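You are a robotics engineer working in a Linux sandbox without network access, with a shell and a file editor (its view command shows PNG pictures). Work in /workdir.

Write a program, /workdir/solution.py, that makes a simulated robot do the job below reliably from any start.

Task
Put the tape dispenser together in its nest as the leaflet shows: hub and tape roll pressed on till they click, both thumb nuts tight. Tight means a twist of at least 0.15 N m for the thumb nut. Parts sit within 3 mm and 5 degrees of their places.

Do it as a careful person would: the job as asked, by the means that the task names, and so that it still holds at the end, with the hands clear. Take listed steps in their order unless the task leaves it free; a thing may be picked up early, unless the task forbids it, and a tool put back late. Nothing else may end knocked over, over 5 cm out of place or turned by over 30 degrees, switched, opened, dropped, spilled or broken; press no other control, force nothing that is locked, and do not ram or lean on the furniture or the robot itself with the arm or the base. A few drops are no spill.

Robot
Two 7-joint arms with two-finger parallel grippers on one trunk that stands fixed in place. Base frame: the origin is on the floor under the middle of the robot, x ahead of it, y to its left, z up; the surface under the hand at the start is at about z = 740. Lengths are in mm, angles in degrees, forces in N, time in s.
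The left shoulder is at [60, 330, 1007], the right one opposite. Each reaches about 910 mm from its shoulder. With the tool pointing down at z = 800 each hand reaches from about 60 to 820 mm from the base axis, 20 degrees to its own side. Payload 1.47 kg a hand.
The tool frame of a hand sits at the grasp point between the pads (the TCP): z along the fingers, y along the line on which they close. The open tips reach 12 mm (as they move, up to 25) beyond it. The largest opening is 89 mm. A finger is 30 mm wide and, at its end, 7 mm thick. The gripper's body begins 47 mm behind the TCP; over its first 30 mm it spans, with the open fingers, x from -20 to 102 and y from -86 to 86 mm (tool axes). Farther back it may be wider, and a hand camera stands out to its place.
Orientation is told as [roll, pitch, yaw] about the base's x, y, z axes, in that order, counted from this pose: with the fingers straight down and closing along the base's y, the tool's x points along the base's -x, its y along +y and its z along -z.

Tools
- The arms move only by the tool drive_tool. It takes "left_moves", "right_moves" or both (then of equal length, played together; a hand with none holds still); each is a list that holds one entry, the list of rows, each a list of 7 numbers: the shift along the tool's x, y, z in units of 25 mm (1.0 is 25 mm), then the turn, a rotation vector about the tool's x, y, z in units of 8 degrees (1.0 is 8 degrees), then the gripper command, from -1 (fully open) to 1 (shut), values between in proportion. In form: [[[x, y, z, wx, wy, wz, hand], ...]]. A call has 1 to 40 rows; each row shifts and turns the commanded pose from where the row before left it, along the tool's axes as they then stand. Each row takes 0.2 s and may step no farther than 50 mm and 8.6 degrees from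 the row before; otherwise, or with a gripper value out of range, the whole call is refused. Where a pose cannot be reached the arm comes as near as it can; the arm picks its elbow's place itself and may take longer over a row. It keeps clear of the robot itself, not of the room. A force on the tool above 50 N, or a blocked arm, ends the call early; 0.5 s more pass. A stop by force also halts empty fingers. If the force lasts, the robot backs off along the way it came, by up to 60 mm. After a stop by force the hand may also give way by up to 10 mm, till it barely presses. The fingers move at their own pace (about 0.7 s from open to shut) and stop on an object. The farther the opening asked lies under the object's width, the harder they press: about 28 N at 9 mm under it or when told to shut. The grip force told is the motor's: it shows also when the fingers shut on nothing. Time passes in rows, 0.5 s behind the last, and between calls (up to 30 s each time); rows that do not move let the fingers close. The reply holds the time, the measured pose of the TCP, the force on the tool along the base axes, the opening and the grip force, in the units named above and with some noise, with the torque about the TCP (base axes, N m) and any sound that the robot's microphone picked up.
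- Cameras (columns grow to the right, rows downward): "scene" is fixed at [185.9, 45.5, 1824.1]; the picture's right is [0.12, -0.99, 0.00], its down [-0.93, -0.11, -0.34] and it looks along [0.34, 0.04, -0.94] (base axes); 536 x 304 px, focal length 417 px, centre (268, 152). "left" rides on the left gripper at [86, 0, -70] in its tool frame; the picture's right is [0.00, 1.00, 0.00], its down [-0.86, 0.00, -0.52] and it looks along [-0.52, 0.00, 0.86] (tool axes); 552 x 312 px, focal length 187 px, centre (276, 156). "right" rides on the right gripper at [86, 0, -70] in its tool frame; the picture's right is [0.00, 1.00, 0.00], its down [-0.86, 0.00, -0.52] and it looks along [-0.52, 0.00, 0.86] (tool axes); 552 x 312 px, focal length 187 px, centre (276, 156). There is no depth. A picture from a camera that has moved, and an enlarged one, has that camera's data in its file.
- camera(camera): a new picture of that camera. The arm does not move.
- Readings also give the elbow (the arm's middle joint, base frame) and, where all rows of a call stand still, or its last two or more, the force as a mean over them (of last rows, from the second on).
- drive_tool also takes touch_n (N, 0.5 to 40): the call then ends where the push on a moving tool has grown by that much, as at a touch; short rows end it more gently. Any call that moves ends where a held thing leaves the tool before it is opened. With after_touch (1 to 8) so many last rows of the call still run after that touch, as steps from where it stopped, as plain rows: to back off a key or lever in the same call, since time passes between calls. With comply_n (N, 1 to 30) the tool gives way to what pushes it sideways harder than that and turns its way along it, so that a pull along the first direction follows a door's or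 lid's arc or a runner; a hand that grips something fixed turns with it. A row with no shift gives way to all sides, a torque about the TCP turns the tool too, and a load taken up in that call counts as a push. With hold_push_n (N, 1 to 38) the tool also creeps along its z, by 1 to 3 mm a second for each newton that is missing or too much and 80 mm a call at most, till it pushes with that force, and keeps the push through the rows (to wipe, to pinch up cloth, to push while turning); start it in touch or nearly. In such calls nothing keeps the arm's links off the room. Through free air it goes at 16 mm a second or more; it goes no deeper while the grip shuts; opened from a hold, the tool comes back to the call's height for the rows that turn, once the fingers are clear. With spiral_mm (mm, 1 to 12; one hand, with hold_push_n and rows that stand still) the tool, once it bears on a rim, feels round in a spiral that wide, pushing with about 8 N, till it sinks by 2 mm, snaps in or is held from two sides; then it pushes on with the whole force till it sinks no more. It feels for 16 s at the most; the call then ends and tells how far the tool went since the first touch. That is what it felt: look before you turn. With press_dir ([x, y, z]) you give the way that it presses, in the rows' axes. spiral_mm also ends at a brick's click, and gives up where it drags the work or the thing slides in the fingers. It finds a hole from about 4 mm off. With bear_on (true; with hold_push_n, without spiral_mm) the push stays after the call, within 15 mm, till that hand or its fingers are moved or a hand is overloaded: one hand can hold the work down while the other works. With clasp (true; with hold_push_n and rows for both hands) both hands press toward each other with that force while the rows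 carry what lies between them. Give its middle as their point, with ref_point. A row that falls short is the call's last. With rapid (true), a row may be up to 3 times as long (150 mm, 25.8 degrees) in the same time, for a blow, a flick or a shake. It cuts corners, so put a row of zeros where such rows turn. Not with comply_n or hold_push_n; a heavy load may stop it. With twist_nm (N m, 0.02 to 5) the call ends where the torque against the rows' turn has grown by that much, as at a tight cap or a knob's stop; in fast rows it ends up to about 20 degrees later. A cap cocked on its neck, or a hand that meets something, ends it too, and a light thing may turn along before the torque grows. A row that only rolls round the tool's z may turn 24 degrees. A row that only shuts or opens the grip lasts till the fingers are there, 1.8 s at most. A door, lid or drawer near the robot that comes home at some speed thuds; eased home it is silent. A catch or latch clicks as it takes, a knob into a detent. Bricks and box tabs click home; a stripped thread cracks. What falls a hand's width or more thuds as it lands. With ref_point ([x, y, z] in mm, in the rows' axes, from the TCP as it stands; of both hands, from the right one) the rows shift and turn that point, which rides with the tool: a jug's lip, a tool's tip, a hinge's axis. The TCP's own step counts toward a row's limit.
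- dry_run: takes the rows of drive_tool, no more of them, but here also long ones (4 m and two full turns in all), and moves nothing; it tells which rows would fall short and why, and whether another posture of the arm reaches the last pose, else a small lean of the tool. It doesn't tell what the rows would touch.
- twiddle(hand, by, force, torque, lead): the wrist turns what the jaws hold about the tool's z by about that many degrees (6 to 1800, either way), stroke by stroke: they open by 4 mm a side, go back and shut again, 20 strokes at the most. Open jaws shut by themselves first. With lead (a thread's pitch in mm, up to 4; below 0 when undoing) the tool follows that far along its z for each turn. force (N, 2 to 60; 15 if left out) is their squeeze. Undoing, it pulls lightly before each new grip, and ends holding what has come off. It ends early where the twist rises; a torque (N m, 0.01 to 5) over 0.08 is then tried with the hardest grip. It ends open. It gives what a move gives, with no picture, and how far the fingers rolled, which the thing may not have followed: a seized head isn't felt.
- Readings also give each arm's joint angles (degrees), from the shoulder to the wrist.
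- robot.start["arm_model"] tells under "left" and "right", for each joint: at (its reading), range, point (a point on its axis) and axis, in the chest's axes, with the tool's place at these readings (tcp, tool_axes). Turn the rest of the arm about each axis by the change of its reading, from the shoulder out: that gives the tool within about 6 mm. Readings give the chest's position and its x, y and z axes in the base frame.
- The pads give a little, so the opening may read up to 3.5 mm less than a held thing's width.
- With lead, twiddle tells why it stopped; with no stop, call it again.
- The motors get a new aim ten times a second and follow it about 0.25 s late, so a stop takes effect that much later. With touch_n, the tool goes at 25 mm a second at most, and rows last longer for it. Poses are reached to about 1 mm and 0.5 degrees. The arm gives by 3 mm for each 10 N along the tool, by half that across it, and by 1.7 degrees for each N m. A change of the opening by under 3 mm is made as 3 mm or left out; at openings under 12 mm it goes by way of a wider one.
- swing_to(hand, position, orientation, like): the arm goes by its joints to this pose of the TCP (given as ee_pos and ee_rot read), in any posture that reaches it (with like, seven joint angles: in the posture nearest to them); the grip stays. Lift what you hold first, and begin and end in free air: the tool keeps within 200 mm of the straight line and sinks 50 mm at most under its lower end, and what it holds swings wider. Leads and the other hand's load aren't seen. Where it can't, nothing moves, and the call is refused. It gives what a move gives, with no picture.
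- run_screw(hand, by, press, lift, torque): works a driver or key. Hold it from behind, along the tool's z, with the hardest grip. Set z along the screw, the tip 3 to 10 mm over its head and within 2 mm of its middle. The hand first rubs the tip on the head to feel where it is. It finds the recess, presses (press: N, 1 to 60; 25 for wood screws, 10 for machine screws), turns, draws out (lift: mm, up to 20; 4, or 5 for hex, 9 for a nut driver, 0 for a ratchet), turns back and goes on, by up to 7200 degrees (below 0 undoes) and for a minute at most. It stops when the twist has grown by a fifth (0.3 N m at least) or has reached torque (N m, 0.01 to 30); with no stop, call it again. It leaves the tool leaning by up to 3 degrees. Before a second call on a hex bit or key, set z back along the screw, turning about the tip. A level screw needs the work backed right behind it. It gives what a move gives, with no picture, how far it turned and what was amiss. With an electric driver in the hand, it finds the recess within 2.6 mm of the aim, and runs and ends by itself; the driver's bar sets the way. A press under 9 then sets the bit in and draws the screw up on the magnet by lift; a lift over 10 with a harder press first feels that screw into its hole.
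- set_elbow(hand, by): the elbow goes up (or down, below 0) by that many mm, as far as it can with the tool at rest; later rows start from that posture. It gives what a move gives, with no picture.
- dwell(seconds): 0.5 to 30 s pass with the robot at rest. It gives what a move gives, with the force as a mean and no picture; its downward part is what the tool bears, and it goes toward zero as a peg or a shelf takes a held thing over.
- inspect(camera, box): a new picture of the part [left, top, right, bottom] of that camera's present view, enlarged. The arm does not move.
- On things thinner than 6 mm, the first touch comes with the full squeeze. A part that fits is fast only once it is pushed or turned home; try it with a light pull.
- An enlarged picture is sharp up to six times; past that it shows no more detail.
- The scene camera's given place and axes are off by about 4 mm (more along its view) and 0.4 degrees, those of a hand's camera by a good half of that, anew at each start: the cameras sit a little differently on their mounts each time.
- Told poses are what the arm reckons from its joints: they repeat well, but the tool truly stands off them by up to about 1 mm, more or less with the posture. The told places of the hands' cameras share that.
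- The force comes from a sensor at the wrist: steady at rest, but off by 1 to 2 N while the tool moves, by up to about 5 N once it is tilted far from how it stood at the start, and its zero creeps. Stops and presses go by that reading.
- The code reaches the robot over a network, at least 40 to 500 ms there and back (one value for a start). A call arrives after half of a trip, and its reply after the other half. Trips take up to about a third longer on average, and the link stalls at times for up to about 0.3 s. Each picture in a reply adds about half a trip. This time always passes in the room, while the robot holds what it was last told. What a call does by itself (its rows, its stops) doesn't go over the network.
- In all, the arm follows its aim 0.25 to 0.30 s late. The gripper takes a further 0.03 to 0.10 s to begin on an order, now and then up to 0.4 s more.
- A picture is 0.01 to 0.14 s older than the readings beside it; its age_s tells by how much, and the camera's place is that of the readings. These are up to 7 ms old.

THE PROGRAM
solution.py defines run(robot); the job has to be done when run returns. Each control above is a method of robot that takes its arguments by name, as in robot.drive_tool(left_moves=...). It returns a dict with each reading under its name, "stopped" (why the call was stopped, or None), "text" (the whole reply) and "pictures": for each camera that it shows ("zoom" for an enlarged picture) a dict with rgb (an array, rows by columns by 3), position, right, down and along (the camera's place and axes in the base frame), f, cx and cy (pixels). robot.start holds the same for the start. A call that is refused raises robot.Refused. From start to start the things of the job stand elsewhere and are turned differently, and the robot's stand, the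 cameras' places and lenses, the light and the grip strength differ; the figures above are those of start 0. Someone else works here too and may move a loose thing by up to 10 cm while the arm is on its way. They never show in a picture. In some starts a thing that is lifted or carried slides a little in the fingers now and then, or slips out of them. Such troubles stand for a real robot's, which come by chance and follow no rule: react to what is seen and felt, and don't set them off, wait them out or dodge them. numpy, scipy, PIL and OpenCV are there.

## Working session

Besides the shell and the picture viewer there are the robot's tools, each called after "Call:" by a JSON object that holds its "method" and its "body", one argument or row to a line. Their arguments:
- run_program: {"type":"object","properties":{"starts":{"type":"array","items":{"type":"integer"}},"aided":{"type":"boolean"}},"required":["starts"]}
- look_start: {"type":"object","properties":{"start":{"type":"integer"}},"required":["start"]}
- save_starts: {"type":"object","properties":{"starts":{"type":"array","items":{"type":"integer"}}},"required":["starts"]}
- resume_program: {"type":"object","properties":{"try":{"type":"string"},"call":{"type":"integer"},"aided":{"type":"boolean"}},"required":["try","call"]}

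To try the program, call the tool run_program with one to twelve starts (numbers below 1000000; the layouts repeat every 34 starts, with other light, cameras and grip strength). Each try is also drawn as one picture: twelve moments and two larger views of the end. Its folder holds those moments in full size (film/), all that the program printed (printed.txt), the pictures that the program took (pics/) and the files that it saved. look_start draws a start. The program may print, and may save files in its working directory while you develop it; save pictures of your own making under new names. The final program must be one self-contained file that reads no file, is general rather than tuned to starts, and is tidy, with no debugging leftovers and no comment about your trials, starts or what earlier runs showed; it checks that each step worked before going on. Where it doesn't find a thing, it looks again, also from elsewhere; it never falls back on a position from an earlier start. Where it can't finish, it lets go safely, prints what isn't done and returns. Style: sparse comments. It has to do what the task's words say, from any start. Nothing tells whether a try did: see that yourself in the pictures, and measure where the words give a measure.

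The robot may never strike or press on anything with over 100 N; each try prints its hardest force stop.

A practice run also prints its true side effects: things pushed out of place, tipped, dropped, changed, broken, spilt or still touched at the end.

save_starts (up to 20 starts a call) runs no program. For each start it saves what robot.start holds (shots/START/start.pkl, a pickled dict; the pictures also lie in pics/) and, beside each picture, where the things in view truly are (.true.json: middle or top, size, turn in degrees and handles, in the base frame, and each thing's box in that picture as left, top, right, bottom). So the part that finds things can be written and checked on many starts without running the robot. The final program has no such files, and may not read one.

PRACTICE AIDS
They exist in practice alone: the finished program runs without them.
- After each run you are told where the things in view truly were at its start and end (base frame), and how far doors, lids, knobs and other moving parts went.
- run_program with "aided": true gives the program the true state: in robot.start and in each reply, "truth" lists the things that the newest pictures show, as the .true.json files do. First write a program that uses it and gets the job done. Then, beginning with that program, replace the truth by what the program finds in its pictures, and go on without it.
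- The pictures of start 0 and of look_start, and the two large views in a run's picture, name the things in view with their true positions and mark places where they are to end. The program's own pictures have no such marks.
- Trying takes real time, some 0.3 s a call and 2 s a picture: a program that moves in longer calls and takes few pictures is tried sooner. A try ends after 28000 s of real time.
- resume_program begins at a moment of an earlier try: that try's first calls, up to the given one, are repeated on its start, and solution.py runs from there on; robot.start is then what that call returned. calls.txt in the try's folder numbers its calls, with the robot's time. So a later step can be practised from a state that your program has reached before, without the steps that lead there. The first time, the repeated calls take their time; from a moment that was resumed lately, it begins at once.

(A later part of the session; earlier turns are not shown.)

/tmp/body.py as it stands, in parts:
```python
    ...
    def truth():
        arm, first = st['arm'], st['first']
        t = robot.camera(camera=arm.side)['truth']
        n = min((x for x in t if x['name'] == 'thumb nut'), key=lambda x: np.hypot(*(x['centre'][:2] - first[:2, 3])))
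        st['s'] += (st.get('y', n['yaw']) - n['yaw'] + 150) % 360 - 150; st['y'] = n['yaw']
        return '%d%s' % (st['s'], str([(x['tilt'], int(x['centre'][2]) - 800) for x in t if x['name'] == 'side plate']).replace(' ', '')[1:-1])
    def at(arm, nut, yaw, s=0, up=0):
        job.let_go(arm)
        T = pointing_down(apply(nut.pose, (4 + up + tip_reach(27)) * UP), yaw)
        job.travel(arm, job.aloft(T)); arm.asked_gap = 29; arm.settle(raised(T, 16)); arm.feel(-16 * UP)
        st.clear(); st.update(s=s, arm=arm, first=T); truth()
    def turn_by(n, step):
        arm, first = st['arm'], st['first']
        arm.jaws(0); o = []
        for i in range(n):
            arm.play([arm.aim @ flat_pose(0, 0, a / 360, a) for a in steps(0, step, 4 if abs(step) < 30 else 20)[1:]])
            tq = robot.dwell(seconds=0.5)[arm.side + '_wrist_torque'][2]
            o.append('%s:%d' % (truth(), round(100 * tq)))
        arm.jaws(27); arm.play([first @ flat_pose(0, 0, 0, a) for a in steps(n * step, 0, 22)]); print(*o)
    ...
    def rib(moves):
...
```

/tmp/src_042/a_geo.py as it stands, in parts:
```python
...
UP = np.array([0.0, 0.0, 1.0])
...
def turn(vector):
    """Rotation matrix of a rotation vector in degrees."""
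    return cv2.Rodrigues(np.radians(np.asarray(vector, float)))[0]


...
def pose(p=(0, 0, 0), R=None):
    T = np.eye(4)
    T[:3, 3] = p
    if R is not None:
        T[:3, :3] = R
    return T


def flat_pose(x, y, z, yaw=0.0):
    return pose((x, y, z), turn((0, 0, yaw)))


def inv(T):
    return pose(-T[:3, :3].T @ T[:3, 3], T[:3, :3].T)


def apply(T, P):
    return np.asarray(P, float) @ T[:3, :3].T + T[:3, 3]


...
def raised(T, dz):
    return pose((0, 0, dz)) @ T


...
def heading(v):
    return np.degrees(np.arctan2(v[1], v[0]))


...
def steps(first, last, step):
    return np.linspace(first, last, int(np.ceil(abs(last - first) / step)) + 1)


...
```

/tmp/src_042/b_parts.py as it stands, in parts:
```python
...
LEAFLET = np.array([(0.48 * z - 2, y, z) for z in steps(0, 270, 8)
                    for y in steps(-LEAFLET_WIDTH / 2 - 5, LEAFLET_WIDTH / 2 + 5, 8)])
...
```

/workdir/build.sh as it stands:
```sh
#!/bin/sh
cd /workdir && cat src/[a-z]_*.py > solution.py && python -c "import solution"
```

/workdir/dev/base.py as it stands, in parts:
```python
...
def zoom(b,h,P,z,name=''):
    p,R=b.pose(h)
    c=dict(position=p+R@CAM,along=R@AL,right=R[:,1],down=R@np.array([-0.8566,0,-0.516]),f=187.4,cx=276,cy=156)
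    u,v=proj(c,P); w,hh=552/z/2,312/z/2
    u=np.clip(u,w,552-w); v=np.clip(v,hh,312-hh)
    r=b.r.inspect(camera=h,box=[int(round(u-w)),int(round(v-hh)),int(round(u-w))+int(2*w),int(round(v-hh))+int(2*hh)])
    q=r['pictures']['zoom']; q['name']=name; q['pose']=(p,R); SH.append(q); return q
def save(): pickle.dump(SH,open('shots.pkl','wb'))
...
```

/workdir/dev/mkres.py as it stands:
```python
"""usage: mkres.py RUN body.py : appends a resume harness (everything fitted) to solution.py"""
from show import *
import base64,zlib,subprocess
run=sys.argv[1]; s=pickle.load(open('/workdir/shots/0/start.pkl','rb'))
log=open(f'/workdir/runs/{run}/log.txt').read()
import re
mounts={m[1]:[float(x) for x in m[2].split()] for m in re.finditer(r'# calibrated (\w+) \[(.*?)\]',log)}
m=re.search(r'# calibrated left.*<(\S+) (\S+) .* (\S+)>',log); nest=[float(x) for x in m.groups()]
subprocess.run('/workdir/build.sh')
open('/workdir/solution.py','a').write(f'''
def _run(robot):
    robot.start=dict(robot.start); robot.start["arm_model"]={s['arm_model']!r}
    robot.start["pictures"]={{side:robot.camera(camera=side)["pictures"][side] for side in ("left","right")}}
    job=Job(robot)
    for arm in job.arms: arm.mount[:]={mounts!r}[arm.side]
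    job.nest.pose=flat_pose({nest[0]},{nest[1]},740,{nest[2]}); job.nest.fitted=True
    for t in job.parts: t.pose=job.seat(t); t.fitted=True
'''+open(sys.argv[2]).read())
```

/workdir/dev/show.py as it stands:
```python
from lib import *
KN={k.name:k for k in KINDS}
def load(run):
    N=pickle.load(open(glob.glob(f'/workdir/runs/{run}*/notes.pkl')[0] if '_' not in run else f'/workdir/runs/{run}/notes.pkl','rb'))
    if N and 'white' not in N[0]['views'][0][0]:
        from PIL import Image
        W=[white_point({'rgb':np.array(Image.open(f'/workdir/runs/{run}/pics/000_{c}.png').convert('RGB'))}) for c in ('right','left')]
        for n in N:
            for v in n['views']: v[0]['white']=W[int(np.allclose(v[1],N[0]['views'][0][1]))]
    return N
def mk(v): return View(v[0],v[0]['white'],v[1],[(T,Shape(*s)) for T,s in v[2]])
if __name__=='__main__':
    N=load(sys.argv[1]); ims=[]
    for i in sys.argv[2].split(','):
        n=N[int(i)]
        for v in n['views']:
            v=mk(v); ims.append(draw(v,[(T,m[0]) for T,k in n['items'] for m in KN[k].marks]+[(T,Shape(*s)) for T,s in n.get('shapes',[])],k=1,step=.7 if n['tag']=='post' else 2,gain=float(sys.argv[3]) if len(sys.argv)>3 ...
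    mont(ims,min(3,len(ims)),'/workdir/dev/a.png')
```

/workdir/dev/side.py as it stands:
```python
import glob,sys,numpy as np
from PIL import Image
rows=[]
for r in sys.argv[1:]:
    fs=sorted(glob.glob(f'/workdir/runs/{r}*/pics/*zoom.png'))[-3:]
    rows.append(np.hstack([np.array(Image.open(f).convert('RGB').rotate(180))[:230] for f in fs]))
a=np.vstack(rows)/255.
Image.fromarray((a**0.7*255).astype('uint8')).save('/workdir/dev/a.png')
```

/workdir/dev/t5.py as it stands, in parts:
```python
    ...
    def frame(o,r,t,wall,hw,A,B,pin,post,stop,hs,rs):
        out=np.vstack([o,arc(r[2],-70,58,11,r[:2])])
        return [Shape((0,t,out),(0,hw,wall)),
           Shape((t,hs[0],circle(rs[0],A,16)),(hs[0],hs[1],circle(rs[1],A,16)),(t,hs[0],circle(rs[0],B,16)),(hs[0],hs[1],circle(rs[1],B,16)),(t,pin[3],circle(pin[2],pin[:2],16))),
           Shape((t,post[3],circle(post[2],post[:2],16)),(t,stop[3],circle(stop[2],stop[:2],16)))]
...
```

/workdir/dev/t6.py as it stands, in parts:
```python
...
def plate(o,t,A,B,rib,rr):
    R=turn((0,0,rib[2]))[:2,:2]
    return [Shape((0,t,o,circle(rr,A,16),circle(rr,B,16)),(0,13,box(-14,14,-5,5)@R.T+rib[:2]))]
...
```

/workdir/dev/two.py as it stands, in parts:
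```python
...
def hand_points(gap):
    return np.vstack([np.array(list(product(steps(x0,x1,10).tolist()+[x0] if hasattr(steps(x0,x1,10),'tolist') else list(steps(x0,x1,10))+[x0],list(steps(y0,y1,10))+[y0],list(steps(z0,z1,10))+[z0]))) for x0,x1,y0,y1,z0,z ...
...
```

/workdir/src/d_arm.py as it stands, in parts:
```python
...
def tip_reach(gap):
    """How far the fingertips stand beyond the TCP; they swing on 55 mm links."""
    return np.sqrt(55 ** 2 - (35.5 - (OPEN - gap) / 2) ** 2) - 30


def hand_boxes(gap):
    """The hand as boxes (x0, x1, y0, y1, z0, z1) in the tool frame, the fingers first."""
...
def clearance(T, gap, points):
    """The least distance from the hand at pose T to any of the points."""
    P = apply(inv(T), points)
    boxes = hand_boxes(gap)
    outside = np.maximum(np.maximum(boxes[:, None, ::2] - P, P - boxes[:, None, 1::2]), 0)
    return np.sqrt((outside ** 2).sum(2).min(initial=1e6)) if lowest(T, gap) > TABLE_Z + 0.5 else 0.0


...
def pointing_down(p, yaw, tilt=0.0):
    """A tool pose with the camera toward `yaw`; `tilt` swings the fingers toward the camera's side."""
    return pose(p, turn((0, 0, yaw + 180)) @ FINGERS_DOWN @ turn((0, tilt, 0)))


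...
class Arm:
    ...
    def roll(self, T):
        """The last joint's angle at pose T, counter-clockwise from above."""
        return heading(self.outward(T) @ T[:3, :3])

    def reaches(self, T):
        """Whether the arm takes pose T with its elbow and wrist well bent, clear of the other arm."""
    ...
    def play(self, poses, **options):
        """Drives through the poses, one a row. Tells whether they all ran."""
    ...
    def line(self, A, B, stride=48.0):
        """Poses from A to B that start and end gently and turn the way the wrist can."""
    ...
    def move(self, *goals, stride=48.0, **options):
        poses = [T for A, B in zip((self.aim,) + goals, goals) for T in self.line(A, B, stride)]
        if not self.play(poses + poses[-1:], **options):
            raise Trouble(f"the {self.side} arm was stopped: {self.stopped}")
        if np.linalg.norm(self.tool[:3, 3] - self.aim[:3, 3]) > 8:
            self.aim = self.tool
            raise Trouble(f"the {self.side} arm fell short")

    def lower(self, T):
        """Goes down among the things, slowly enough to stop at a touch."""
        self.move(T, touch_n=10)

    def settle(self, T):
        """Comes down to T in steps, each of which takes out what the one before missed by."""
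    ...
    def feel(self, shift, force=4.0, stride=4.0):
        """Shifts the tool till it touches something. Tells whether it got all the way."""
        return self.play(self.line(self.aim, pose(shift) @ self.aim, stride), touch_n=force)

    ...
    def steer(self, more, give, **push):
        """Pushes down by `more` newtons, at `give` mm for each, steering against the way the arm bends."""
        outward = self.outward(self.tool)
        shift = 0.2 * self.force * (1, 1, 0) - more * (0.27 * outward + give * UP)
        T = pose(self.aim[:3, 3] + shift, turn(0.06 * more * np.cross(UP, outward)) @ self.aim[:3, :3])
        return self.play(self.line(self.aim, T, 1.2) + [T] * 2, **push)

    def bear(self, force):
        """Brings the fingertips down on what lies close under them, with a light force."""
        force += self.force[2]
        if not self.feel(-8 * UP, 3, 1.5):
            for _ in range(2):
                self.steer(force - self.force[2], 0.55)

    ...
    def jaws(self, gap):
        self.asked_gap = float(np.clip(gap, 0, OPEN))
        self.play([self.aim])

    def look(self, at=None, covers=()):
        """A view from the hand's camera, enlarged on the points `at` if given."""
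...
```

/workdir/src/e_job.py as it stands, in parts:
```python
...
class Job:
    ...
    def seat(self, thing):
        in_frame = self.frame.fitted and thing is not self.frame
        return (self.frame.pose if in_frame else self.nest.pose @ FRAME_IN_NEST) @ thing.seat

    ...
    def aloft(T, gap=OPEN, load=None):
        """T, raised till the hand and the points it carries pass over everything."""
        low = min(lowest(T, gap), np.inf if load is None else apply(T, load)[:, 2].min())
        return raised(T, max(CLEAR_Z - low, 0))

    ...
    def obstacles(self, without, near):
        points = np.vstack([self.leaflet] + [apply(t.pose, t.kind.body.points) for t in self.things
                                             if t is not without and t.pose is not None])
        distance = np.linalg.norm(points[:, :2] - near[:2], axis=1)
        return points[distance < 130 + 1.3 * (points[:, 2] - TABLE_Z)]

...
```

```bash
cd /workdir; cat dev/head_y.py - > /tmp/body.py <<'EOF'
    R = job.arms[1]
    st.update(s=2134, arm=R, first=R.tool.copy()); R.asked_gap = 27; truth()
    turn_by(5, 12)
    rib([(0, 0, 0), (0, 0, 0, -2, 0, 0), (0, 0, -1, -3, 0, 0), (0, 0, 0, -5, 0, 0), (0, 0, 1, -5, 0, 0)])
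    at(R, B, -20, st['s']); turn_by(6, 6)
EOF
cd dev; python mkres.py 042_start180 /tmp/body.py
```

```text
(no output)
```

Call:
{"method": "resume_program", "body": {
  "try": "048_start180",
  "call": 385,
  "aided": true
}}

```text
start 180: the program ran to its end; ended at 640 s after 75 calls; force stops 0; side effects: none; picture: runs/077_start180/film.png
truly, at the start (base frame, mm): dispenser frame middle [416.0, 262.0, 776.0], turned -143.0 degrees; guide sleeve middle [556.0, 239.0, 765.0], turned 126.0 degrees; rubber roller middle [731.0, 214.0, 765.0], turned -168.0 degrees; palm cover middle [726.0, 89.0, 765.0], turned 161.0 degrees; side plate middle [364.0, -199.0, 746.0], turned 56.0 degrees; roll hub middle [495.0, -119.0, 759.0], turned 26.0 degrees; spare tape roll middle [584.0, -340.0, 764.0], turned 0.0 degrees; thumb nut middle [748.0, -318.0, 746.0], turned 178.0 degrees; thumb nut middle [598.0, -257.0, 746.0], turned -106.0 degrees
truly, at the end (base frame, mm): dispenser frame middle [593.0, 41.0, 788.0], turned -90.0 degrees; guide sleeve middle [545.0, 69.0, 783.0], turned 111.0 degrees; rubber roller middle [558.0, 93.0, 783.0], turned 102.0 degrees; palm cover middle [626.0, 14.0, 783.0], turned -94.0 degrees; side plate middle [595.0, 80.0, 817.0], turned -91.0 degrees; roll hub middle [590.0, 15.0, 777.0], turned 40.0 degrees; spare tape roll middle [590.0, 15.0, 784.0], turned 29.0 degrees; thumb nut middle [631.0, 57.0, 819.0], turned -131.0 degrees; plate rest middle [710.0, -130.0, 747.0], turned -90.0 degrees; dispenser leaflet middle [906.0, 19.0, 873.0], turned -90.0 degrees
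2146(3,16):-1 2158(3,16):-3 2170(4,16):-2 2182(4,16):-2 2194(4,16):0
(0, 0, 0) [-0.3 -0.5  0. ] d0/8 s2/36; (0, 0, 0, -2, 0, 0) [ 0.2  0.2 -0.4] d0/9 s0/36; (0, 0, -1, -3, 0, 0) [ 0.  -0.3  1.9] d0/9 s0/36; (0, 0, 0, -5, 0, 0) [-0.2  1.3  2. ] d2/10 s2/37; (0, 0, 1, -5, 0, 0) [ 0.5  0.3 -0.2] d2/10 s2/37; 
2200(3,16):-2 2206(3,16):1 2212(3,16):0 2218(4,16):3 2224(4,16):3 2230(4,17):1
```

```bash
cd /workdir; cat >> dev/head_y.py <<'EOF'
    def bear_by(push, angle=24, torque=0.3):
        arm, first = st['arm'], st['first']
        f0 = arm.force; arm.bear(push); before = truth(); arm.jaws(0); G = arm.aim; c = pose(first[:3, 3] + tip_reach(27) * first[:3, 2])
        free = arm.play([c @ flat_pose(0, 0, -a / 360, -a) @ inv(c) @ G for a in steps(0, angle, 2)], twist_nm=torque)
        tq = [l for l in _LOG if 'twist_nm' in l][-1].split('] [')[3].split(']')[0].split(',')[2]
        print('%s>%s%s %s %.0fN' % (before, truth(), '' if free else '!', tq, (arm.force - f0)[2]), end=' | ')
        arm.jaws(27); arm.play(arm.line(arm.aim, first)); arm.aim = raised(arm.aim, 0.5 * (arm.tool - arm.aim)[2, 3])
EOF
cat dev/head_y.py - > /tmp/body.py <<'EOF'
    R = job.arms[1]
    first = min((pointing_down(R.tool[:3, 3], -90 + yaw) for yaw in (82, -98)), key=lambda T: abs(R.roll(T)))
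    R.asked_gap = 27; R.move(first)
    st.update(s=2134, arm=R, first=first); truth()
    for k in range(7): bear_by(6)
    print(); turn_by(6, 6)
EOF
cd dev; python mkres.py 042_start180 /tmp/body.py
```

```text
(no output)
```

Call:
{"method": "resume_program", "body": {
  "try": "048_start180",
  "call": 385,
  "aided": true
}}

```text
start 180: the program ran to its end; ended at 675 s after 88 calls; force stops 0; side effects: none; picture: runs/078_start180/film.png
truly, at the start (base frame, mm): dispenser frame middle [416.0, 262.0, 776.0], turned -143.0 degrees; guide sleeve middle [556.0, 239.0, 765.0], turned 126.0 degrees; rubber roller middle [731.0, 214.0, 765.0], turned -168.0 degrees; palm cover middle [726.0, 89.0, 765.0], turned 161.0 degrees; side plate middle [364.0, -199.0, 746.0], turned 56.0 degrees; roll hub middle [495.0, -119.0, 759.0], turned 26.0 degrees; spare tape roll middle [584.0, -340.0, 764.0], turned 0.0 degrees; thumb nut middle [748.0, -318.0, 746.0], turned 178.0 degrees; thumb nut middle [598.0, -257.0, 746.0], turned -106.0 degrees
truly, at the end (base frame, mm): dispenser frame middle [593.0, 41.0, 788.0], turned -91.0 degrees; guide sleeve middle [546.0, 70.0, 783.0], turned 110.0 degrees; rubber roller middle [558.0, 94.0, 783.0], turned 102.0 degrees; palm cover middle [625.0, 14.0, 783.0], turned -94.0 degrees; side plate middle [595.0, 81.0, 817.0], turned -92.0 degrees; roll hub middle [590.0, 15.0, 777.0], turned 39.0 degrees; spare tape roll middle [590.0, 15.0, 784.0], turned 29.0 degrees; thumb nut middle [631.0, 57.0, 818.0], turned 152.0 degrees; plate rest middle [710.0, -130.0, 747.0], turned -90.0 degrees; dispenser leaflet middle [906.0, 19.0, 873.0], turned -90.0 degrees
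2134(1,16)>2158(1,16) 0.07 5N | 2157(1,16)>2181(1,16) 0.0 5N | 2180(2,16)>2205(1,16) 0.09 6N | 2204(3,16)>2228(2,17) 0.06 5N | 2228(3,16)>2252(2,16) 0.07 4N | 2252(2,16)>2275(3,17) 0.05 5N | 2275(2,16)>2297(3,16) 0.07 4N | 
2303(4,17):17 2305(4,17):23 2305(4,17):13 2306(4,17):13 2306(4,17):8 2306(4,17):14
```

```bash
cd /workdir; grep -l "hold_push" runs/04[4-9]*/log.txt runs/05*/log.txt runs/06[03-9]*/log.txt; grep "hold_push" runs/05[89]*/log.txt | head -4 | cut -c1-220
cat >> dev/head_y.py <<'EOF'
    def push_by(push, n, step, torque=0.3):
        arm, first = st['arm'], st['first']
        f0 = arm.force; arm.jaws(0)
        for _ in range(3): arm.steer(push + f0[2] - arm.force[2], 0.4)
        print('[%s %.0fN dz %.1f]' % (truth(), (arm.force - f0)[2], arm.tool[2, 3] - first[2, 3]), end=' ')
        for i in range(n):
            free = arm.play([arm.aim @ flat_pose(0, 0, a / 360, a) for a in steps(0, step, 3)], twist_nm=torque)
            tq = [l for l in _LOG if 'twist_nm' in l][-1].split('] [')[3].split(']')[0].split(',')[2]
            print('%s%s %s %.0fN' % (truth(), '' if free else '!', tq, (arm.force - f0)[2]), end=' | ')
        print('dz %.1f' % (arm.tool[2, 3] - first[2, 3]))
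        arm.steer(f0[2] - arm.force[2], 0.55); arm.jaws(27); arm.play(arm.line(arm.aim, first)); arm.aim = raised(arm.aim, 0.5 * (arm.tool - arm.aim)[2, 3])
EOF
cat dev/head_y.py - > /tmp/body.py <<'EOF'
    R = job.arms[1]
    first = raised(R.tool, 3)
    R.asked_gap = 27; R.move(first)
    st.update(s=2016, arm=R, first=first); truth()
    turn_by(1, 110)
    push_by(12, 6, 12); turn_by(6, 6)
EOF
cd dev; python mkres.py 042_start180 /tmp/body.py
```

```text
runs/053_start180/log.txt
runs/064_start180/log.txt
runs/065_start180/log.txt
runs/066_start180/log.txt
runs/067_start180/log.txtgrep: runs/05[89]*/log.txt: No such file or directory
```

Call:
{"method": "resume_program", "body": {
  "try": "042_start180",
  "call": 561,
  "aided": true
}}

```text
start 180: the program ran to its end; ended at 862 s after 51 calls; force stops 0; side effects: none; picture: runs/079_start180/film.png
truly, at the start (base frame, mm): dispenser frame middle [416.0, 262.0, 776.0], turned -143.0 degrees; guide sleeve middle [556.0, 239.0, 765.0], turned 126.0 degrees; rubber roller middle [731.0, 214.0, 765.0], turned -168.0 degrees; palm cover middle [726.0, 89.0, 765.0], turned 161.0 degrees; side plate middle [364.0, -199.0, 746.0], turned 56.0 degrees; roll hub middle [495.0, -119.0, 759.0], turned 26.0 degrees; spare tape roll middle [584.0, -340.0, 764.0], turned 0.0 degrees; thumb nut middle [748.0, -318.0, 746.0], turned 178.0 degrees; thumb nut middle [598.0, -257.0, 746.0], turned -106.0 degrees
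truly, at the end (base frame, mm): dispenser frame middle [593.0, 41.0, 788.0], turned -91.0 degrees; guide sleeve middle [546.0, 69.0, 783.0], turned 112.0 degrees; rubber roller middle [558.0, 94.0, 783.0], turned 101.0 degrees; palm cover middle [625.0, 14.0, 783.0], turned -94.0 degrees; side plate middle [595.0, 80.0, 815.0], turned -91.0 degrees; roll hub middle [590.0, 15.0, 777.0], turned 39.0 degrees; spare tape roll middle [590.0, 15.0, 784.0], turned 29.0 degrees; thumb nut middle [631.0, 57.0, 819.0], turned 179.0 degrees; thumb nut middle [558.0, 93.0, 818.0], turned -132.0 degrees; plate rest middle [710.0, -130.0, 747.0], turned -90.0 degrees; dispenser leaflet middle [906.0, 19.0, 873.0], turned -90.0 degrees
2126(2,15):-4
[2126(2,15) 9N dz -0.7] 2137(2,15) 0.05 10N | 2149(3,15) 0.08 10N | 2161(3,15) 0.09 10N | 2172(3,15) 0.14 10N | 2184(3,15) 0.08 10N | 2195(4,15) 0.13 9N | dz -1.3
2197(4,15):7 2199(4,15):10 2202(4,15):2 2206(4,15):8 2212(4,15):9 2218(4,15):11
```

```bash
cd /workdir/dev; python side.py 052
```

```text
(no output)
```

View /workdir/dev/a.png

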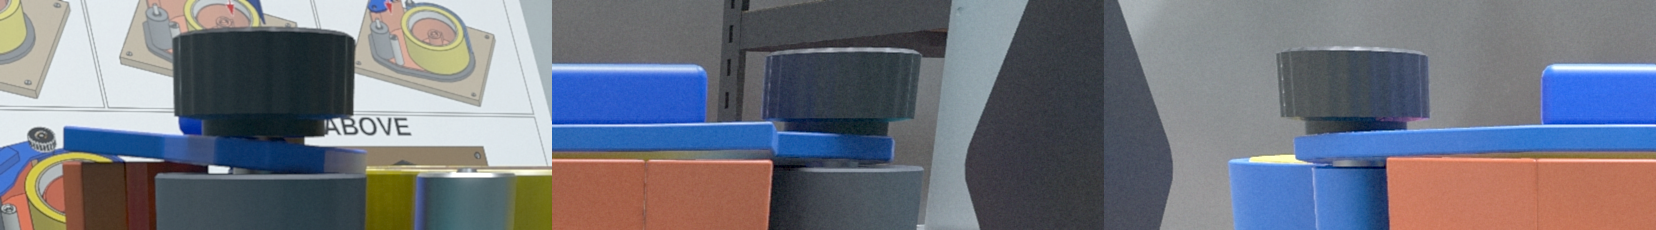

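```bash
cd /workdir; ./build.sh; cat > dev/two2.py <<'EOF'
from two import *
HP=hand_points(0)
def finger_pose(p,yaw,lean_dir,tilt):
    R=turn(tilt*np.cross(UP,turn(lean_dir*UP)[:,0]))@pointing_down((0,0,0),yaw)[:3,:3]
    c=np.array([(x,y,tip_reach(0)) for x in(-15,15) for y in(-7,7)])@R.T
    low=c[c[:,2]<c[:,2].min()+0.1].mean(0)
    return pose(p-low,R)
if __name__=='__main__':
  for nest in ((595,40,-90),(595,-60,-90),(595,140,-90),(645,90,-90),(645,-10,-90),(595,40,0),(595,-60,0),(595,140,0),(645,90,0)):
    job=Job(R); job.nest.pose=flat_pose(*nest[:2],740,nest[2]); job.nest.fitted=True
    for t in job.parts: t.pose=job.seat(t); t.fitted=True
    job.leaflet = apply(flat_pose(nest[0] + 215, nest[1], 740, 0), LEAFLET)
    B=job.parts[-1]; plate=job.plate
    pts=job.obstacles(plate,plate.middle); p=apply(job.frame.pose,(-91,-6,61))
    print(nest)
    for k,arm in enumerate(job.arms):
        one=job.arms[1-k]; out=[]
        for d,yaw,tilt in product((140,160,180,200,220,240,260),(0,90,180,270),(15,25,35,45)):
            T=finger_pose(p,nest[2]+d+yaw,nest[2]+d,tilt)
            if not arm.reaches(T) or clearance(T,0,pts)<2: continue
            P=apply(T,HP[::3])
            free=[r for r in range(-135,136,15) if clearance(pointing_down(apply(B.pose,(4+tip_reach(27))*UP),heading(B.middle-one.shoulder)+r),27,P)>15]
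            if free: out.append((len(free),d,yaw,tilt,int(arm.roll(T))))
        print('  ',arm.side,sorted(out,key=lambda o:o[3]/2-o[0])[:7])
EOF
cd dev; time python two2.py
```

```text
(595, 40, -90)
   left [(1, 180, 0, 45, 93)]
   right [(6, 220, 0, 45, 79), (6, 240, 0, 45, 93), (4, 220, 270, 45, -10), (2, 260, 0, 45, 109)]
(595, -60, -90)
   left [(2, 180, 0, 45, 101)]
   right [(5, 220, 0, 45, 83), (4, 240, 0, 45, 98), (3, 200, 0, 45, 70), (3, 200, 270, 45, -20), (3, 220, 270, 45, -6)]
(595, 140, -90)
   left [(5, 200, 0, 45, 100), (3, 200, 270, 45, 9), (1, 180, 0, 45, 86)]
   right []
(645, 90, -90)
   left [(3, 200, 0, 45, 105), (3, 200, 270, 45, 14), (1, 180, 0, 45, 90)]
   right [(4, 240, 0, 45, 94), (2, 260, 0, 45, 110)]
(645, -10, -90)
   left [(1, 180, 0, 45, 97)]
   right [(6, 240, 0, 45, 98), (5, 220, 0, 45, 84), (3, 220, 270, 45, -6), (2, 260, 0, 45, 115)]
(595, 40, 0)
   left [(7, 220, 0, 45, -89), (5, 240, 0, 45, -75), (4, 200, 0, 45, -104), (3, 220, 90, 45, 1), (2, 200, 90, 45, -13), (2, 260, 0, 45, -61)]
   right []
(595, -60, 0)
   left [(5, 220, 0, 45, -85), (4, 240, 0, 45, -71), (3, 200, 0, 45, -99), (3, 200, 90, 45, -8), (3, 220, 90, 45, 5)]
   right []
(595, 140, 0)
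   left [(6, 220, 0, 45, -95), (5, 240, 0, 45, -81), (3, 220, 90, 45, -4), (2, 260, 0, 45, -67)]
   right []
(645, 90, 0)
   left [(1, 220, 0, 35, -100), (6, 220, 0, 45, -94), (5, 240, 0, 45, -80), (3, 220, 90, 45, -4), (2, 260, 0, 45, -67)]
   right []
real	0m14.798s
user	0m12.743s
sys	0m2.239s
```

```bash
cd /workdir; cat >> dev/head_y.py <<'EOF'
    HP = np.vstack([list(product(steps(x0, x1, 12), steps(y0, y1, 12), steps(z0, z1, 12))) for x0, x1, y0, y1, z0, z1 in hand_boxes(0)])
    def finger_pose(p, yaw, lean_dir, tilt):
        R = turn(tilt * np.cross(UP, turn(lean_dir * UP)[:, 0])) @ pointing_down((0, 0, 0), yaw)[:3, :3]
        c = np.array([(x, y, tip_reach(0)) for x in (-15, 15) for y in (-7, 7)]) @ R.T
        return pose(p - c[c[:, 2] < c[:, 2].min() + 0.1].mean(0), R)
EOF
cat dev/head_y.py - > /tmp/body.py <<'EOF'
    L, R = job.arms
    first = raised(R.tool, 3)
    R.asked_gap = 27; R.move(first)
    st.update(s=2016, arm=R, first=first); truth()
    turn_by(1, 100)
    T = finger_pose(apply(job.frame.pose, (-90, -6, 61)), 100, 100, 45)
    P = apply(T, HP)
    rooms = {r: clearance(pointing_down(first[:3, 3], r), 27, P) for r in range(-100, 150, 10)}
    best = max(range(-80, 130, 10), key=lambda r: min(rooms[r + d] for d in (-20, 0, 20)))
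    print(best, [round(rooms[best + d]) for d in (-20, 0, 20)], L.reaches(T))
    st['first'] = pointing_down(first[:3, 3], best + 20); R.move(st['first'])
    L.jaws(0); back = pose(60 * turn(100 * UP)[:, 0] + 20 * UP) @ T
    L.move(raised(back, 100), back); L.settle(raised(T, 6)); f0 = L.force
    print(L.feel(-12 * UP, 3, 1.5), np.round(L.tool[:3, 3] - T[:3, 3], 1))
    for _ in range(3):
        L.play(L.line(L.aim, raised(L.aim, -0.3 * (8 - (L.force - f0)[2])), 1) + [raised(L.aim, -0.3 * (8 - (L.force - f0)[2]))] * 2)
        print(np.round(L.force - f0, 1), np.round(L.tool[:3, 3] - T[:3, 3], 1), truth())
    for _ in range(4): turn_by(5, 8)
    print(np.round(np.array(robot.dwell(seconds=0.5)['left_contact_force']) - f0, 1))
    L.move(raised(T, 10), back)
    turn_by(6, 6); turn_by(8, -3)
EOF
cd dev; python mkres.py 042_start180 /tmp/body.py
```

```text
(no output)
```

Call:
{"method": "resume_program", "body": {
  "try": "042_start180",
  "call": 561,
  "aided": true
}}

```text
start 180: the program ran to its end; ended at 941 s after 146 calls; force stops 0; side effects: none; picture: runs/080_start180/film.png
truly, at the start (base frame, mm): dispenser frame middle [416.0, 262.0, 776.0], turned -143.0 degrees; guide sleeve middle [556.0, 239.0, 765.0], turned 126.0 degrees; rubber roller middle [731.0, 214.0, 765.0], turned -168.0 degrees; palm cover middle [726.0, 89.0, 765.0], turned 161.0 degrees; side plate middle [364.0, -199.0, 746.0], turned 56.0 degrees; roll hub middle [495.0, -119.0, 759.0], turned 26.0 degrees; spare tape roll middle [584.0, -340.0, 764.0], turned 0.0 degrees; thumb nut middle [748.0, -318.0, 746.0], turned 178.0 degrees; thumb nut middle [598.0, -257.0, 746.0], turned -106.0 degrees
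truly, at the end (base frame, mm): dispenser frame middle [593.0, 41.0, 788.0], turned -89.0 degrees; guide sleeve middle [545.0, 68.0, 783.0], turned 114.0 degrees; rubber roller middle [556.0, 93.0, 783.0], turned 103.0 degrees; palm cover middle [627.0, 15.0, 783.0], turned -91.0 degrees; side plate middle [593.0, 81.0, 815.0], turned -89.0 degrees; roll hub middle [590.0, 15.0, 777.0], turned 41.0 degrees; spare tape roll middle [590.0, 15.0, 784.0], turned 31.0 degrees; thumb nut middle [631.0, 59.0, 819.0], turned 127.0 degrees; thumb nut middle [556.0, 92.0, 818.0], turned -130.0 degrees; dispenser leaflet middle [906.0, 19.0, 873.0], turned -90.0 degrees
2116(2,15):-2
-80 [9, 19, 14] True
False [-0.7 -0.1  0. ]
[-1.5  0.6  3.9] [-0.6  0.  -0.2] 2116(1,15)
[-2.2  0.8  5.7] [-0.6  0.  -0.3] 2116(1,15)
[-3.1  1.2  7.7] [-0.5  0.  -0.4] 2116(1,15)
2124(1,15):1 2131(1,15):-2 2139(1,15):0 2148(1,15):0 2155(2,15):0
2163(2,15):2 2171(2,15):2 2179(2,15):2 2187(2,15):0 2195(2,15):1
2203(2,15):4 2211(2,15):3 2219(2,15):2 2227(2,15):4 2235(2,15):3
2243(2,15):2 2251(2,15):2 2259(2,15):2 2267(2,15):4 2275(2,15):3
[-2.5  0.6  7.6]
2275(5,15):15 2275(5,15):19 2276(5,15):20 2278(5,15):18 2279(5,15):19 2280(5,15):19
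2277(5,15):-7 2275(5,15):-5 2275(5,15):-5 2273(5,15):-3 2273(5,15):-3 2272(5,15):-4 2271(5,15):-4 2270(5,15):-5
```

```bash
cd /workdir; grep -E "^[0-9]+ " runs/080_start180/log.txt | grep -B3 "left_moves" | tail -5 | cut -c1-150
cat dev/head_y.py - > /tmp/body.py <<'EOF'
    L, R = job.arms
    R.asked_gap = 27
    st.update(s=2275, arm=R, first=R.tool.copy()); truth()
    for _ in range(10): turn_by(2, 20)
EOF
cd dev; python mkres.py 042_start180 /tmp/body.py
```

```text
--
95 drive_tool right_moves=1 -> t=899.2 [631.3,57.5,841.7] [0.2,-0.3,79.9] [-0.2,0.2,-0.6] [-0.03,-0.02,0.01] 26.4 [44.0,55.1,-19.2,57.0,17.0,70.3,127.
96 drive_tool right_moves=3 -> t=900.4 [631.1,57.6,842.5] [0.1,-0.1,120.0] [-0.2,0.3,-0.3] [-0.04,-0.04,0.0] 26.4 [40.6,54.3,-12.3,56.9,10.8,69.9,89.6
97 dwell seconds=0.50 -> t=901.5 [630.8,57.8,842.2] [0.1,-0.2,119.7] [-0.3,0.3,-0.6] [-0.06,-0.05,0.01] 26.4 [40.6,54.3,-12.4,56.9,10.9,69.9,89.8] | 
98 drive_tool left_moves=6 -> t=903.3 [573.0,170.5,860.1] [-0.2,-45.2,-79.5] [0.3,-0.4,0.0] [0.05,0.03,-0.02] 0.0 [-11.5,18.6,16.5,121.1,59.3,46.2,59.
```

Call:
{"method": "resume_program", "body": {
  "try": "080_start180",
  "call": 658,
  "aided": true
}}

```text
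start 180: the program ran to its end; ended at 995 s after 93 calls; force stops 0; side effects: td plate is still touched; picture: runs/081_start180/film.png
truly, at the start (base frame, mm): dispenser frame middle [416.0, 262.0, 776.0], turned -143.0 degrees; guide sleeve middle [556.0, 239.0, 765.0], turned 126.0 degrees; rubber roller middle [731.0, 214.0, 765.0], turned -168.0 degrees; palm cover middle [726.0, 89.0, 765.0], turned 161.0 degrees; side plate middle [364.0, -199.0, 746.0], turned 56.0 degrees; roll hub middle [495.0, -119.0, 759.0], turned 26.0 degrees; spare tape roll middle [584.0, -340.0, 764.0], turned 0.0 degrees; thumb nut middle [748.0, -318.0, 746.0], turned 178.0 degrees; thumb nut middle [598.0, -257.0, 746.0], turned -106.0 degrees
truly, at the end (base frame, mm): dispenser frame middle [593.0, 41.0, 788.0], turned -91.0 degrees; guide sleeve middle [546.0, 69.0, 783.0], turned 112.0 degrees; rubber roller middle [558.0, 94.0, 783.0], turned 100.0 degrees; palm cover middle [626.0, 14.0, 783.0], turned -94.0 degrees; side plate middle [595.0, 81.0, 815.0], turned -91.0 degrees; roll hub middle [590.0, 15.0, 777.0], turned 39.0 degrees; spare tape roll middle [590.0, 15.0, 784.0], turned 29.0 degrees; thumb nut middle [631.0, 57.0, 818.0], turned -1.0 degrees; thumb nut middle [558.0, 93.0, 818.0], turned -132.0 degrees; plate rest middle [710.0, -130.0, 747.0], turned -90.0 degrees; dispenser leaflet middle [906.0, 19.0, 873.0], turned -90.0 degrees
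2295(2,15):5 2309(2,15):12
2309(2,15):25 2329(2,15):4
2344(2,15):5 2359(2,15):8
2371(2,15):8 2390(2,15):7
2398(2,15):28 2398(2,15):12
2398(2,15):30 2398(2,15):14
2398(2,15):30 2398(2,15):12
2398(2,15):30 2398(2,15):12
2398(2,15):31 2398(2,15):14
2398(2,15):30 2398(2,15):11
```

```bash
cd /workdir; tail -1 runs/081_start180/calls.txt
cat dev/head_y.py - > /tmp/body.py <<'EOF'
    L, R = job.arms
    R.asked_gap = 27
    first = R.tool.copy()
    st.update(s=2398, arm=R, first=first @ flat_pose(0, 0, 0, 30)); truth(); R.move(st['first'])
    turn_by(10, -3)
    st['first'] = first; R.move(first)
    for _ in range(2): turn_by(8, 5)
EOF
cd dev; python mkres.py 042_start180 /tmp/body.py
```

```text
751 994.7 s drive_tool
```

Call:
{"method": "resume_program", "body": {
  "try": "081_start180",
  "call": 751,
  "aided": true
}}

```text
start 180: the program ran to its end; ended at 1069 s after 92 calls; force stops 0; side effects: td plate is still touched; picture: runs/082_start180/film.png
truly, at the start (base frame, mm): dispenser frame middle [416.0, 262.0, 776.0], turned -143.0 degrees; guide sleeve middle [556.0, 239.0, 765.0], turned 126.0 degrees; rubber roller middle [731.0, 214.0, 765.0], turned -168.0 degrees; palm cover middle [726.0, 89.0, 765.0], turned 161.0 degrees; side plate middle [364.0, -199.0, 746.0], turned 56.0 degrees; roll hub middle [495.0, -119.0, 759.0], turned 26.0 degrees; spare tape roll middle [584.0, -340.0, 764.0], turned 0.0 degrees; thumb nut middle [748.0, -318.0, 746.0], turned 178.0 degrees; thumb nut middle [598.0, -257.0, 746.0], turned -106.0 degrees
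truly, at the end (base frame, mm): dispenser frame middle [593.0, 41.0, 788.0], turned -91.0 degrees; guide sleeve middle [546.0, 69.0, 783.0], turned 112.0 degrees; rubber roller middle [558.0, 94.0, 783.0], turned 101.0 degrees; palm cover middle [626.0, 14.0, 783.0], turned -94.0 degrees; side plate middle [595.0, 81.0, 815.0], turned -91.0 degrees; roll hub middle [590.0, 15.0, 777.0], turned 39.0 degrees; spare tape roll middle [590.0, 15.0, 784.0], turned 29.0 degrees; thumb nut middle [631.0, 57.0, 818.0], turned -1.0 degrees; thumb nut middle [558.0, 93.0, 818.0], turned -132.0 degrees; plate rest middle [710.0, -130.0, 747.0], turned -90.0 degrees; dispenser leaflet middle [906.0, 19.0, 873.0], turned -90.0 degrees
2397(2,15):-13 2397(2,15):-13 2397(2,15):-11 2397(2,15):-9 2397(2,15):-17 2394(2,15):-5 2392(2,15):-1 2389(2,15):-3 2386(2,15):-3 2383(2,15):-3
2386(2,15):8 2390(2,15):8 2395(2,15):9 2398(2,15):32 2398(2,15):28 2398(2,15):26 2398(2,15):20 2398(2,15):11
2398(2,15):17 2398(2,15):14 2398(2,15):17 2398(2,15):30 2398(2,15):30 2398(2,15):22 2398(2,15):21 2398(2,15):15
```

```bash
cd /workdir; grep -E "^[0-9]+ " runs/080_start180/log.txt | grep "left_moves" | sed -n 7,10p | cut -c1-170
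cat >> dev/head_y.py <<'EOF'
    def hold(L, force, f0=np.zeros(3), side=np.zeros(3)):
        for _ in range(8):
            miss = force * UP + side - (L.force - f0)
            T = pose(-np.clip(0.22 * miss, -2, 2)) @ L.aim
            L.play(L.line(L.aim, T, 1) + [T] * 2)
        print('hold', np.round(L.force - f0, 1), np.round(L.tool[:3, 3], 1), truth())
EOF
cat dev/head_y.py - > /tmp/body.py <<'EOF'
    L, R = job.arms
    R.asked_gap = 27; L.asked_gap = 0
    st.update(s=2116, arm=R, first=R.tool.copy()); truth(); T = L.tool
    hold(L, 25)
    for _ in range(7): turn_by(2, 20)
EOF
cd dev; python mkres.py 042_start180 /tmp/body.py
```

```text
18 drive_tool left_moves=10 touch_n=3 -> t=834.9 [582.4,111.2,840.8] [0.3,-44.9,-80.3] [0.4,-0.1,0.3] [0.0,0.02,-0.02] 0.0 [-6.4,24.0,19.7,117.9,61.5,38.9,60.8] | TOUCH
19 drive_tool left_moves=6 -> t=836.8 [582.5,111.3,840.6] [0.4,-45.0,-80.4] [-1.3,0.4,3.9] [-0.02,0.03,-0.02] 0.0 [-6.5,24.0,19.8,117.8,61.6,39.0,60.6] | 
21 drive_tool left_moves=5 -> t=838.6 [582.5,111.3,840.5] [0.4,-45.0,-80.5] [-2.0,0.6,5.7] [-0.02,0.07,-0.04] 0.0 [-6.5,24.1,19.8,117.8,61.6,39.0,60.6] | 
23 drive_tool left_moves=4 -> t=840.3 [582.6,111.3,840.4] [0.4,-45.1,-80.5] [-2.9,1.0,7.7] [-0.03,0.09,-0.04] 0.0 [-6.5,24.1,19.8,117.8,61.6,39.0,60.5] | 
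```

Call:
{"method": "resume_program", "body": {
  "try": "080_start180",
  "call": 579,
  "aided": true
}}

```text
start 180: the program ran to its end; ended at 916 s after 75 calls; force stops 0; side effects: td plate is still touched; picture: runs/083_start180/film.png
truly, at the start (base frame, mm): dispenser frame middle [416.0, 262.0, 776.0], turned -143.0 degrees; guide sleeve middle [556.0, 239.0, 765.0], turned 126.0 degrees; rubber roller middle [731.0, 214.0, 765.0], turned -168.0 degrees; palm cover middle [726.0, 89.0, 765.0], turned 161.0 degrees; side plate middle [364.0, -199.0, 746.0], turned 56.0 degrees; roll hub middle [495.0, -119.0, 759.0], turned 26.0 degrees; spare tape roll middle [584.0, -340.0, 764.0], turned 0.0 degrees; thumb nut middle [748.0, -318.0, 746.0], turned 178.0 degrees; thumb nut middle [598.0, -257.0, 746.0], turned -106.0 degrees
truly, at the end (base frame, mm): dispenser frame middle [593.0, 41.0, 789.0], turned -91.0 degrees; guide sleeve middle [546.0, 69.0, 783.0], turned 112.0 degrees; rubber roller middle [558.0, 94.0, 783.0], turned 101.0 degrees; palm cover middle [626.0, 14.0, 783.0], turned -94.0 degrees; side plate middle [595.0, 81.0, 815.0], turned -91.0 degrees; roll hub middle [590.0, 15.0, 777.0], turned 39.0 degrees; spare tape roll middle [590.0, 15.0, 784.0], turned 29.0 degrees; thumb nut middle [631.0, 57.0, 818.0], turned 43.0 degrees; thumb nut middle [558.0, 94.0, 818.0], turned -132.0 degrees; plate rest middle [710.0, -130.0, 747.0], turned -90.0 degrees; dispenser leaflet middle [906.0, 19.0, 873.0], turned -90.0 degrees
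hold [-1.3 -0.5 20.5] [582.2 111.6 840.2] 2116(1,15)
2136(1,15):1 2156(1,15):-1
2175(1,15):1 2196(2,15):1
2216(2,15):3 2236(2,15):2
2256(2,15):-1 2273(2,15):4
2293(2,15):2 2309(2,15):11
2309(2,15):28 2328(2,15):6
2344(2,15):8 2354(2,15):25
```

```bash
cd /workdir; cat dev/head_y.py - > /tmp/body.py <<'EOF'
    L, R = job.arms
    R.asked_gap = 27; L.asked_gap = 0
    st.update(s=2116, arm=R, first=R.tool.copy()); truth(); T = L.tool
    for _ in range(2): hold(L, 15, side=np.array([3.3, -7.3, 0]))
    for _ in range(7): turn_by(2, 20)
EOF
cd dev; python mkres.py 042_start180 /tmp/body.py
```

```text
(no output)
```

Call:
{"method": "resume_program", "body": {
  "try": "080_start180",
  "call": 579,
  "aided": true
}}

```text
start 180: the program ran to its end; ended at 927 s after 84 calls; force stops 0; side effects: td plate is still touched; picture: runs/084_start180/film.png
truly, at the start (base frame, mm): dispenser frame middle [416.0, 262.0, 776.0], turned -143.0 degrees; guide sleeve middle [556.0, 239.0, 765.0], turned 126.0 degrees; rubber roller middle [731.0, 214.0, 765.0], turned -168.0 degrees; palm cover middle [726.0, 89.0, 765.0], turned 161.0 degrees; side plate middle [364.0, -199.0, 746.0], turned 56.0 degrees; roll hub middle [495.0, -119.0, 759.0], turned 26.0 degrees; spare tape roll middle [584.0, -340.0, 764.0], turned 0.0 degrees; thumb nut middle [748.0, -318.0, 746.0], turned 178.0 degrees; thumb nut middle [598.0, -257.0, 746.0], turned -106.0 degrees
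truly, at the end (base frame, mm): dispenser frame middle [593.0, 43.0, 791.0], turned -90.0 degrees; guide sleeve middle [545.0, 71.0, 784.0], turned 113.0 degrees; rubber roller middle [557.0, 95.0, 783.0], turned 102.0 degrees; palm cover middle [626.0, 17.0, 786.0], turned -93.0 degrees; side plate middle [593.0, 84.0, 816.0], turned -90.0 degrees; roll hub middle [590.0, 17.0, 780.0], turned 40.0 degrees; spare tape roll middle [590.0, 17.0, 787.0], turned 30.0 degrees; thumb nut middle [631.0, 61.0, 820.0], turned 44.0 degrees; thumb nut middle [557.0, 96.0, 819.0], turned -131.0 degrees; plate rest middle [710.0, -130.0, 747.0], turned -90.0 degrees; dispenser leaflet middle [906.0, 19.0, 873.0], turned -90.0 degrees
hold [ 2.4 -5.7 13.5] [581.1 113.3 840.2] 2115(1,16)
hold [ 2.8 -5.1 13.4] [579.4 116.8 840.5] 2115(3,17)
2135(3,17):3 2155(3,17):3
2175(3,17):3 2195(2,17):7
2215(2,17):5 2235(1,17):6
2255(1,16):3 2272(1,16):9
2292(1,16):5 2307(1,16):12
2308(1,16):27 2327(1,16):9
2343(1,16):7 2353(1,16):30
```

```bash
cd /workdir; tail -1 runs/083_start180/calls.txt; cat dev/head_y.py - > /tmp/body.py <<'EOF'
    L, R = job.arms
    R.asked_gap = 27; L.asked_gap = 0
    first = R.tool.copy()
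    st.update(s=2354, arm=R, first=first); truth()
    def back():
        st['first'] = first @ flat_pose(0, 0, 0, 30); R.move(st['first']); turn_by(8, -3)
        st['first'] = first; R.move(first)
    back()
    for _ in range(6): turn_by(2, 20)
    back()
EOF
cd dev; python mkres.py 042_start180 /tmp/body.py
```

```text
654 916.0 s drive_tool
```

Call:
{"method": "resume_program", "body": {
  "try": "083_start180",
  "call": 654,
  "aided": true
}}

```text
start 180: the program ran to its end; ended at 1022 s after 115 calls; force stops 0; side effects: td plate is still touched; picture: runs/085_start180/film.png
truly, at the start (base frame, mm): dispenser frame middle [416.0, 262.0, 776.0], turned -143.0 degrees; guide sleeve middle [556.0, 239.0, 765.0], turned 126.0 degrees; rubber roller middle [731.0, 214.0, 765.0], turned -168.0 degrees; palm cover middle [726.0, 89.0, 765.0], turned 161.0 degrees; side plate middle [364.0, -199.0, 746.0], turned 56.0 degrees; roll hub middle [495.0, -119.0, 759.0], turned 26.0 degrees; spare tape roll middle [584.0, -340.0, 764.0], turned 0.0 degrees; thumb nut middle [748.0, -318.0, 746.0], turned 178.0 degrees; thumb nut middle [598.0, -257.0, 746.0], turned -106.0 degrees
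truly, at the end (base frame, mm): dispenser frame middle [594.0, 41.0, 788.0], turned -90.0 degrees; guide sleeve middle [546.0, 69.0, 783.0], turned 113.0 degrees; rubber roller middle [558.0, 94.0, 783.0], turned 101.0 degrees; palm cover middle [627.0, 15.0, 783.0], turned -93.0 degrees; side plate middle [595.0, 81.0, 815.0], turned -90.0 degrees; roll hub middle [590.0, 15.0, 777.0], turned 40.0 degrees; spare tape roll middle [590.0, 15.0, 784.0], turned 30.0 degrees; thumb nut middle [632.0, 58.0, 818.0], turned 0.0 degrees; thumb nut middle [558.0, 93.0, 818.0], turned -131.0 degrees; plate rest middle [710.0, -130.0, 747.0], turned -90.0 degrees; dispenser leaflet middle [906.0, 19.0, 873.0], turned -90.0 degrees
2353(2,15):-19 2353(2,15):-22 2352(2,15):-24 2352(2,15):-22 2352(2,15):-19 2352(2,15):-17 2352(2,15):-16 2352(2,15):-14
2370(2,15):9 2389(2,15):10
2399(2,15):29 2399(2,15):14
2399(2,15):29 2399(2,15):14
2399(2,15):31 2399(2,15):13
2399(2,15):28 2399(2,15):17
2399(2,15):30 2399(2,15):13
2398(2,15):-14 2398(2,15):-11 2398(2,15):-9 2398(2,15):-12 2398(2,15):-20 2397(2,15):-22 2397(2,15):-24 2397(2,15):-26
```

```bash
cd /workdir; cat >> dev/head_y.py <<'EOF'
    def side_cam(arm, target, h, d):
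        eye = np.array(target) - d * np.array([np.cos(np.radians(h)), np.sin(np.radians(h)), 0])
        T = pointing_down(eye, h + 180, -38) @ pose(-arm.eye[:3, 3])
        arm.move(job.aloft(T)); arm.lower(T)
EOF
cat dev/head_y.py - > /tmp/body.py <<'EOF'
    L, R = job.arms
    R.asked_gap = 27
    first = pointing_down(R.tool[:3, 3] + 3 * UP, 65)
    R.move(first)
    st.update(s=1990, arm=R, first=first); truth()
    side_cam(L, (631, 58, 812), 250, 260)
    def snap(): L.look(np.array([(631, 58, 814.)]))
    turn_by(1, -90); snap(); turn_by(1, 90); snap()
    for _ in range(10): turn_by(1, 30); snap()
EOF
cd dev; python mkres.py 042_start180 /tmp/body.py
```

```text
(no output)
```

Call:
{"method": "resume_program", "body": {
  "try": "048_start180",
  "call": 380,
  "aided": true
}}

```text
start 180: the program ran to its end; ended at 630 s after 90 calls; force stops 0; side effects: none; picture: runs/086_start180/film.png
truly, at the start (base frame, mm): dispenser frame middle [416.0, 262.0, 776.0], turned -143.0 degrees; guide sleeve middle [556.0, 239.0, 765.0], turned 126.0 degrees; rubber roller middle [731.0, 214.0, 765.0], turned -168.0 degrees; palm cover middle [726.0, 89.0, 765.0], turned 161.0 degrees; side plate middle [364.0, -199.0, 746.0], turned 56.0 degrees; roll hub middle [495.0, -119.0, 759.0], turned 26.0 degrees; spare tape roll middle [584.0, -340.0, 764.0], turned 0.0 degrees; thumb nut middle [748.0, -318.0, 746.0], turned 178.0 degrees; thumb nut middle [598.0, -257.0, 746.0], turned -106.0 degrees
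truly, at the end (base frame, mm): dispenser frame middle [593.0, 41.0, 788.0], turned -91.0 degrees; guide sleeve middle [546.0, 69.0, 783.0], turned 110.0 degrees; rubber roller middle [558.0, 94.0, 783.0], turned 102.0 degrees; palm cover middle [626.0, 14.0, 783.0], turned -93.0 degrees; side plate middle [595.0, 80.0, 817.0], turned -91.0 degrees; roll hub middle [590.0, 15.0, 777.0], turned 39.0 degrees; spare tape roll middle [590.0, 15.0, 784.0], turned 29.0 degrees; thumb nut middle [748.0, -318.0, 746.0], turned 178.0 degrees; thumb nut middle [631.0, 57.0, 818.0], turned 172.0 degrees; plate rest middle [710.0, -130.0, 747.0], turned -90.0 degrees; dispenser leaflet middle [906.0, 19.0, 873.0], turned -90.0 degrees
1900(1,16):2
1990(1,16):-2
2020(1,16):-2
2049(1,16):-1
2079(2,16):-2
2109(2,16):-1
2139(3,16):-3
2169(3,16):-2
2199(3,16):-2
2229(4,17):-2
2259(4,17):5
2286(4,17):8
```

```bash
cd /workdir; cat > dev/strip.py <<'EOF'
import glob,sys,numpy as np
from PIL import Image
n=int(sys.argv[2])
fs=sorted(glob.glob(f'/workdir/runs/{sys.argv[1]}*/pics/*zoom.png'))[-n:]
ims=[np.array(Image.open(f).convert('RGB').rotate(180).crop((176,96,376,216)).resize((500,300),Image.BICUBIC)) for f in fs]
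while len(ims)%3: ims.append(0*ims[0])
a=np.vstack([np.hstack(ims[i:i+3]) for i in range(0,len(ims),3)])/255.
Image.fromarray((a**0.7*255).astype('uint8')).save('/workdir/dev/a.png')
EOF
python dev/strip.py 086 12
```

```text
(no output)
```

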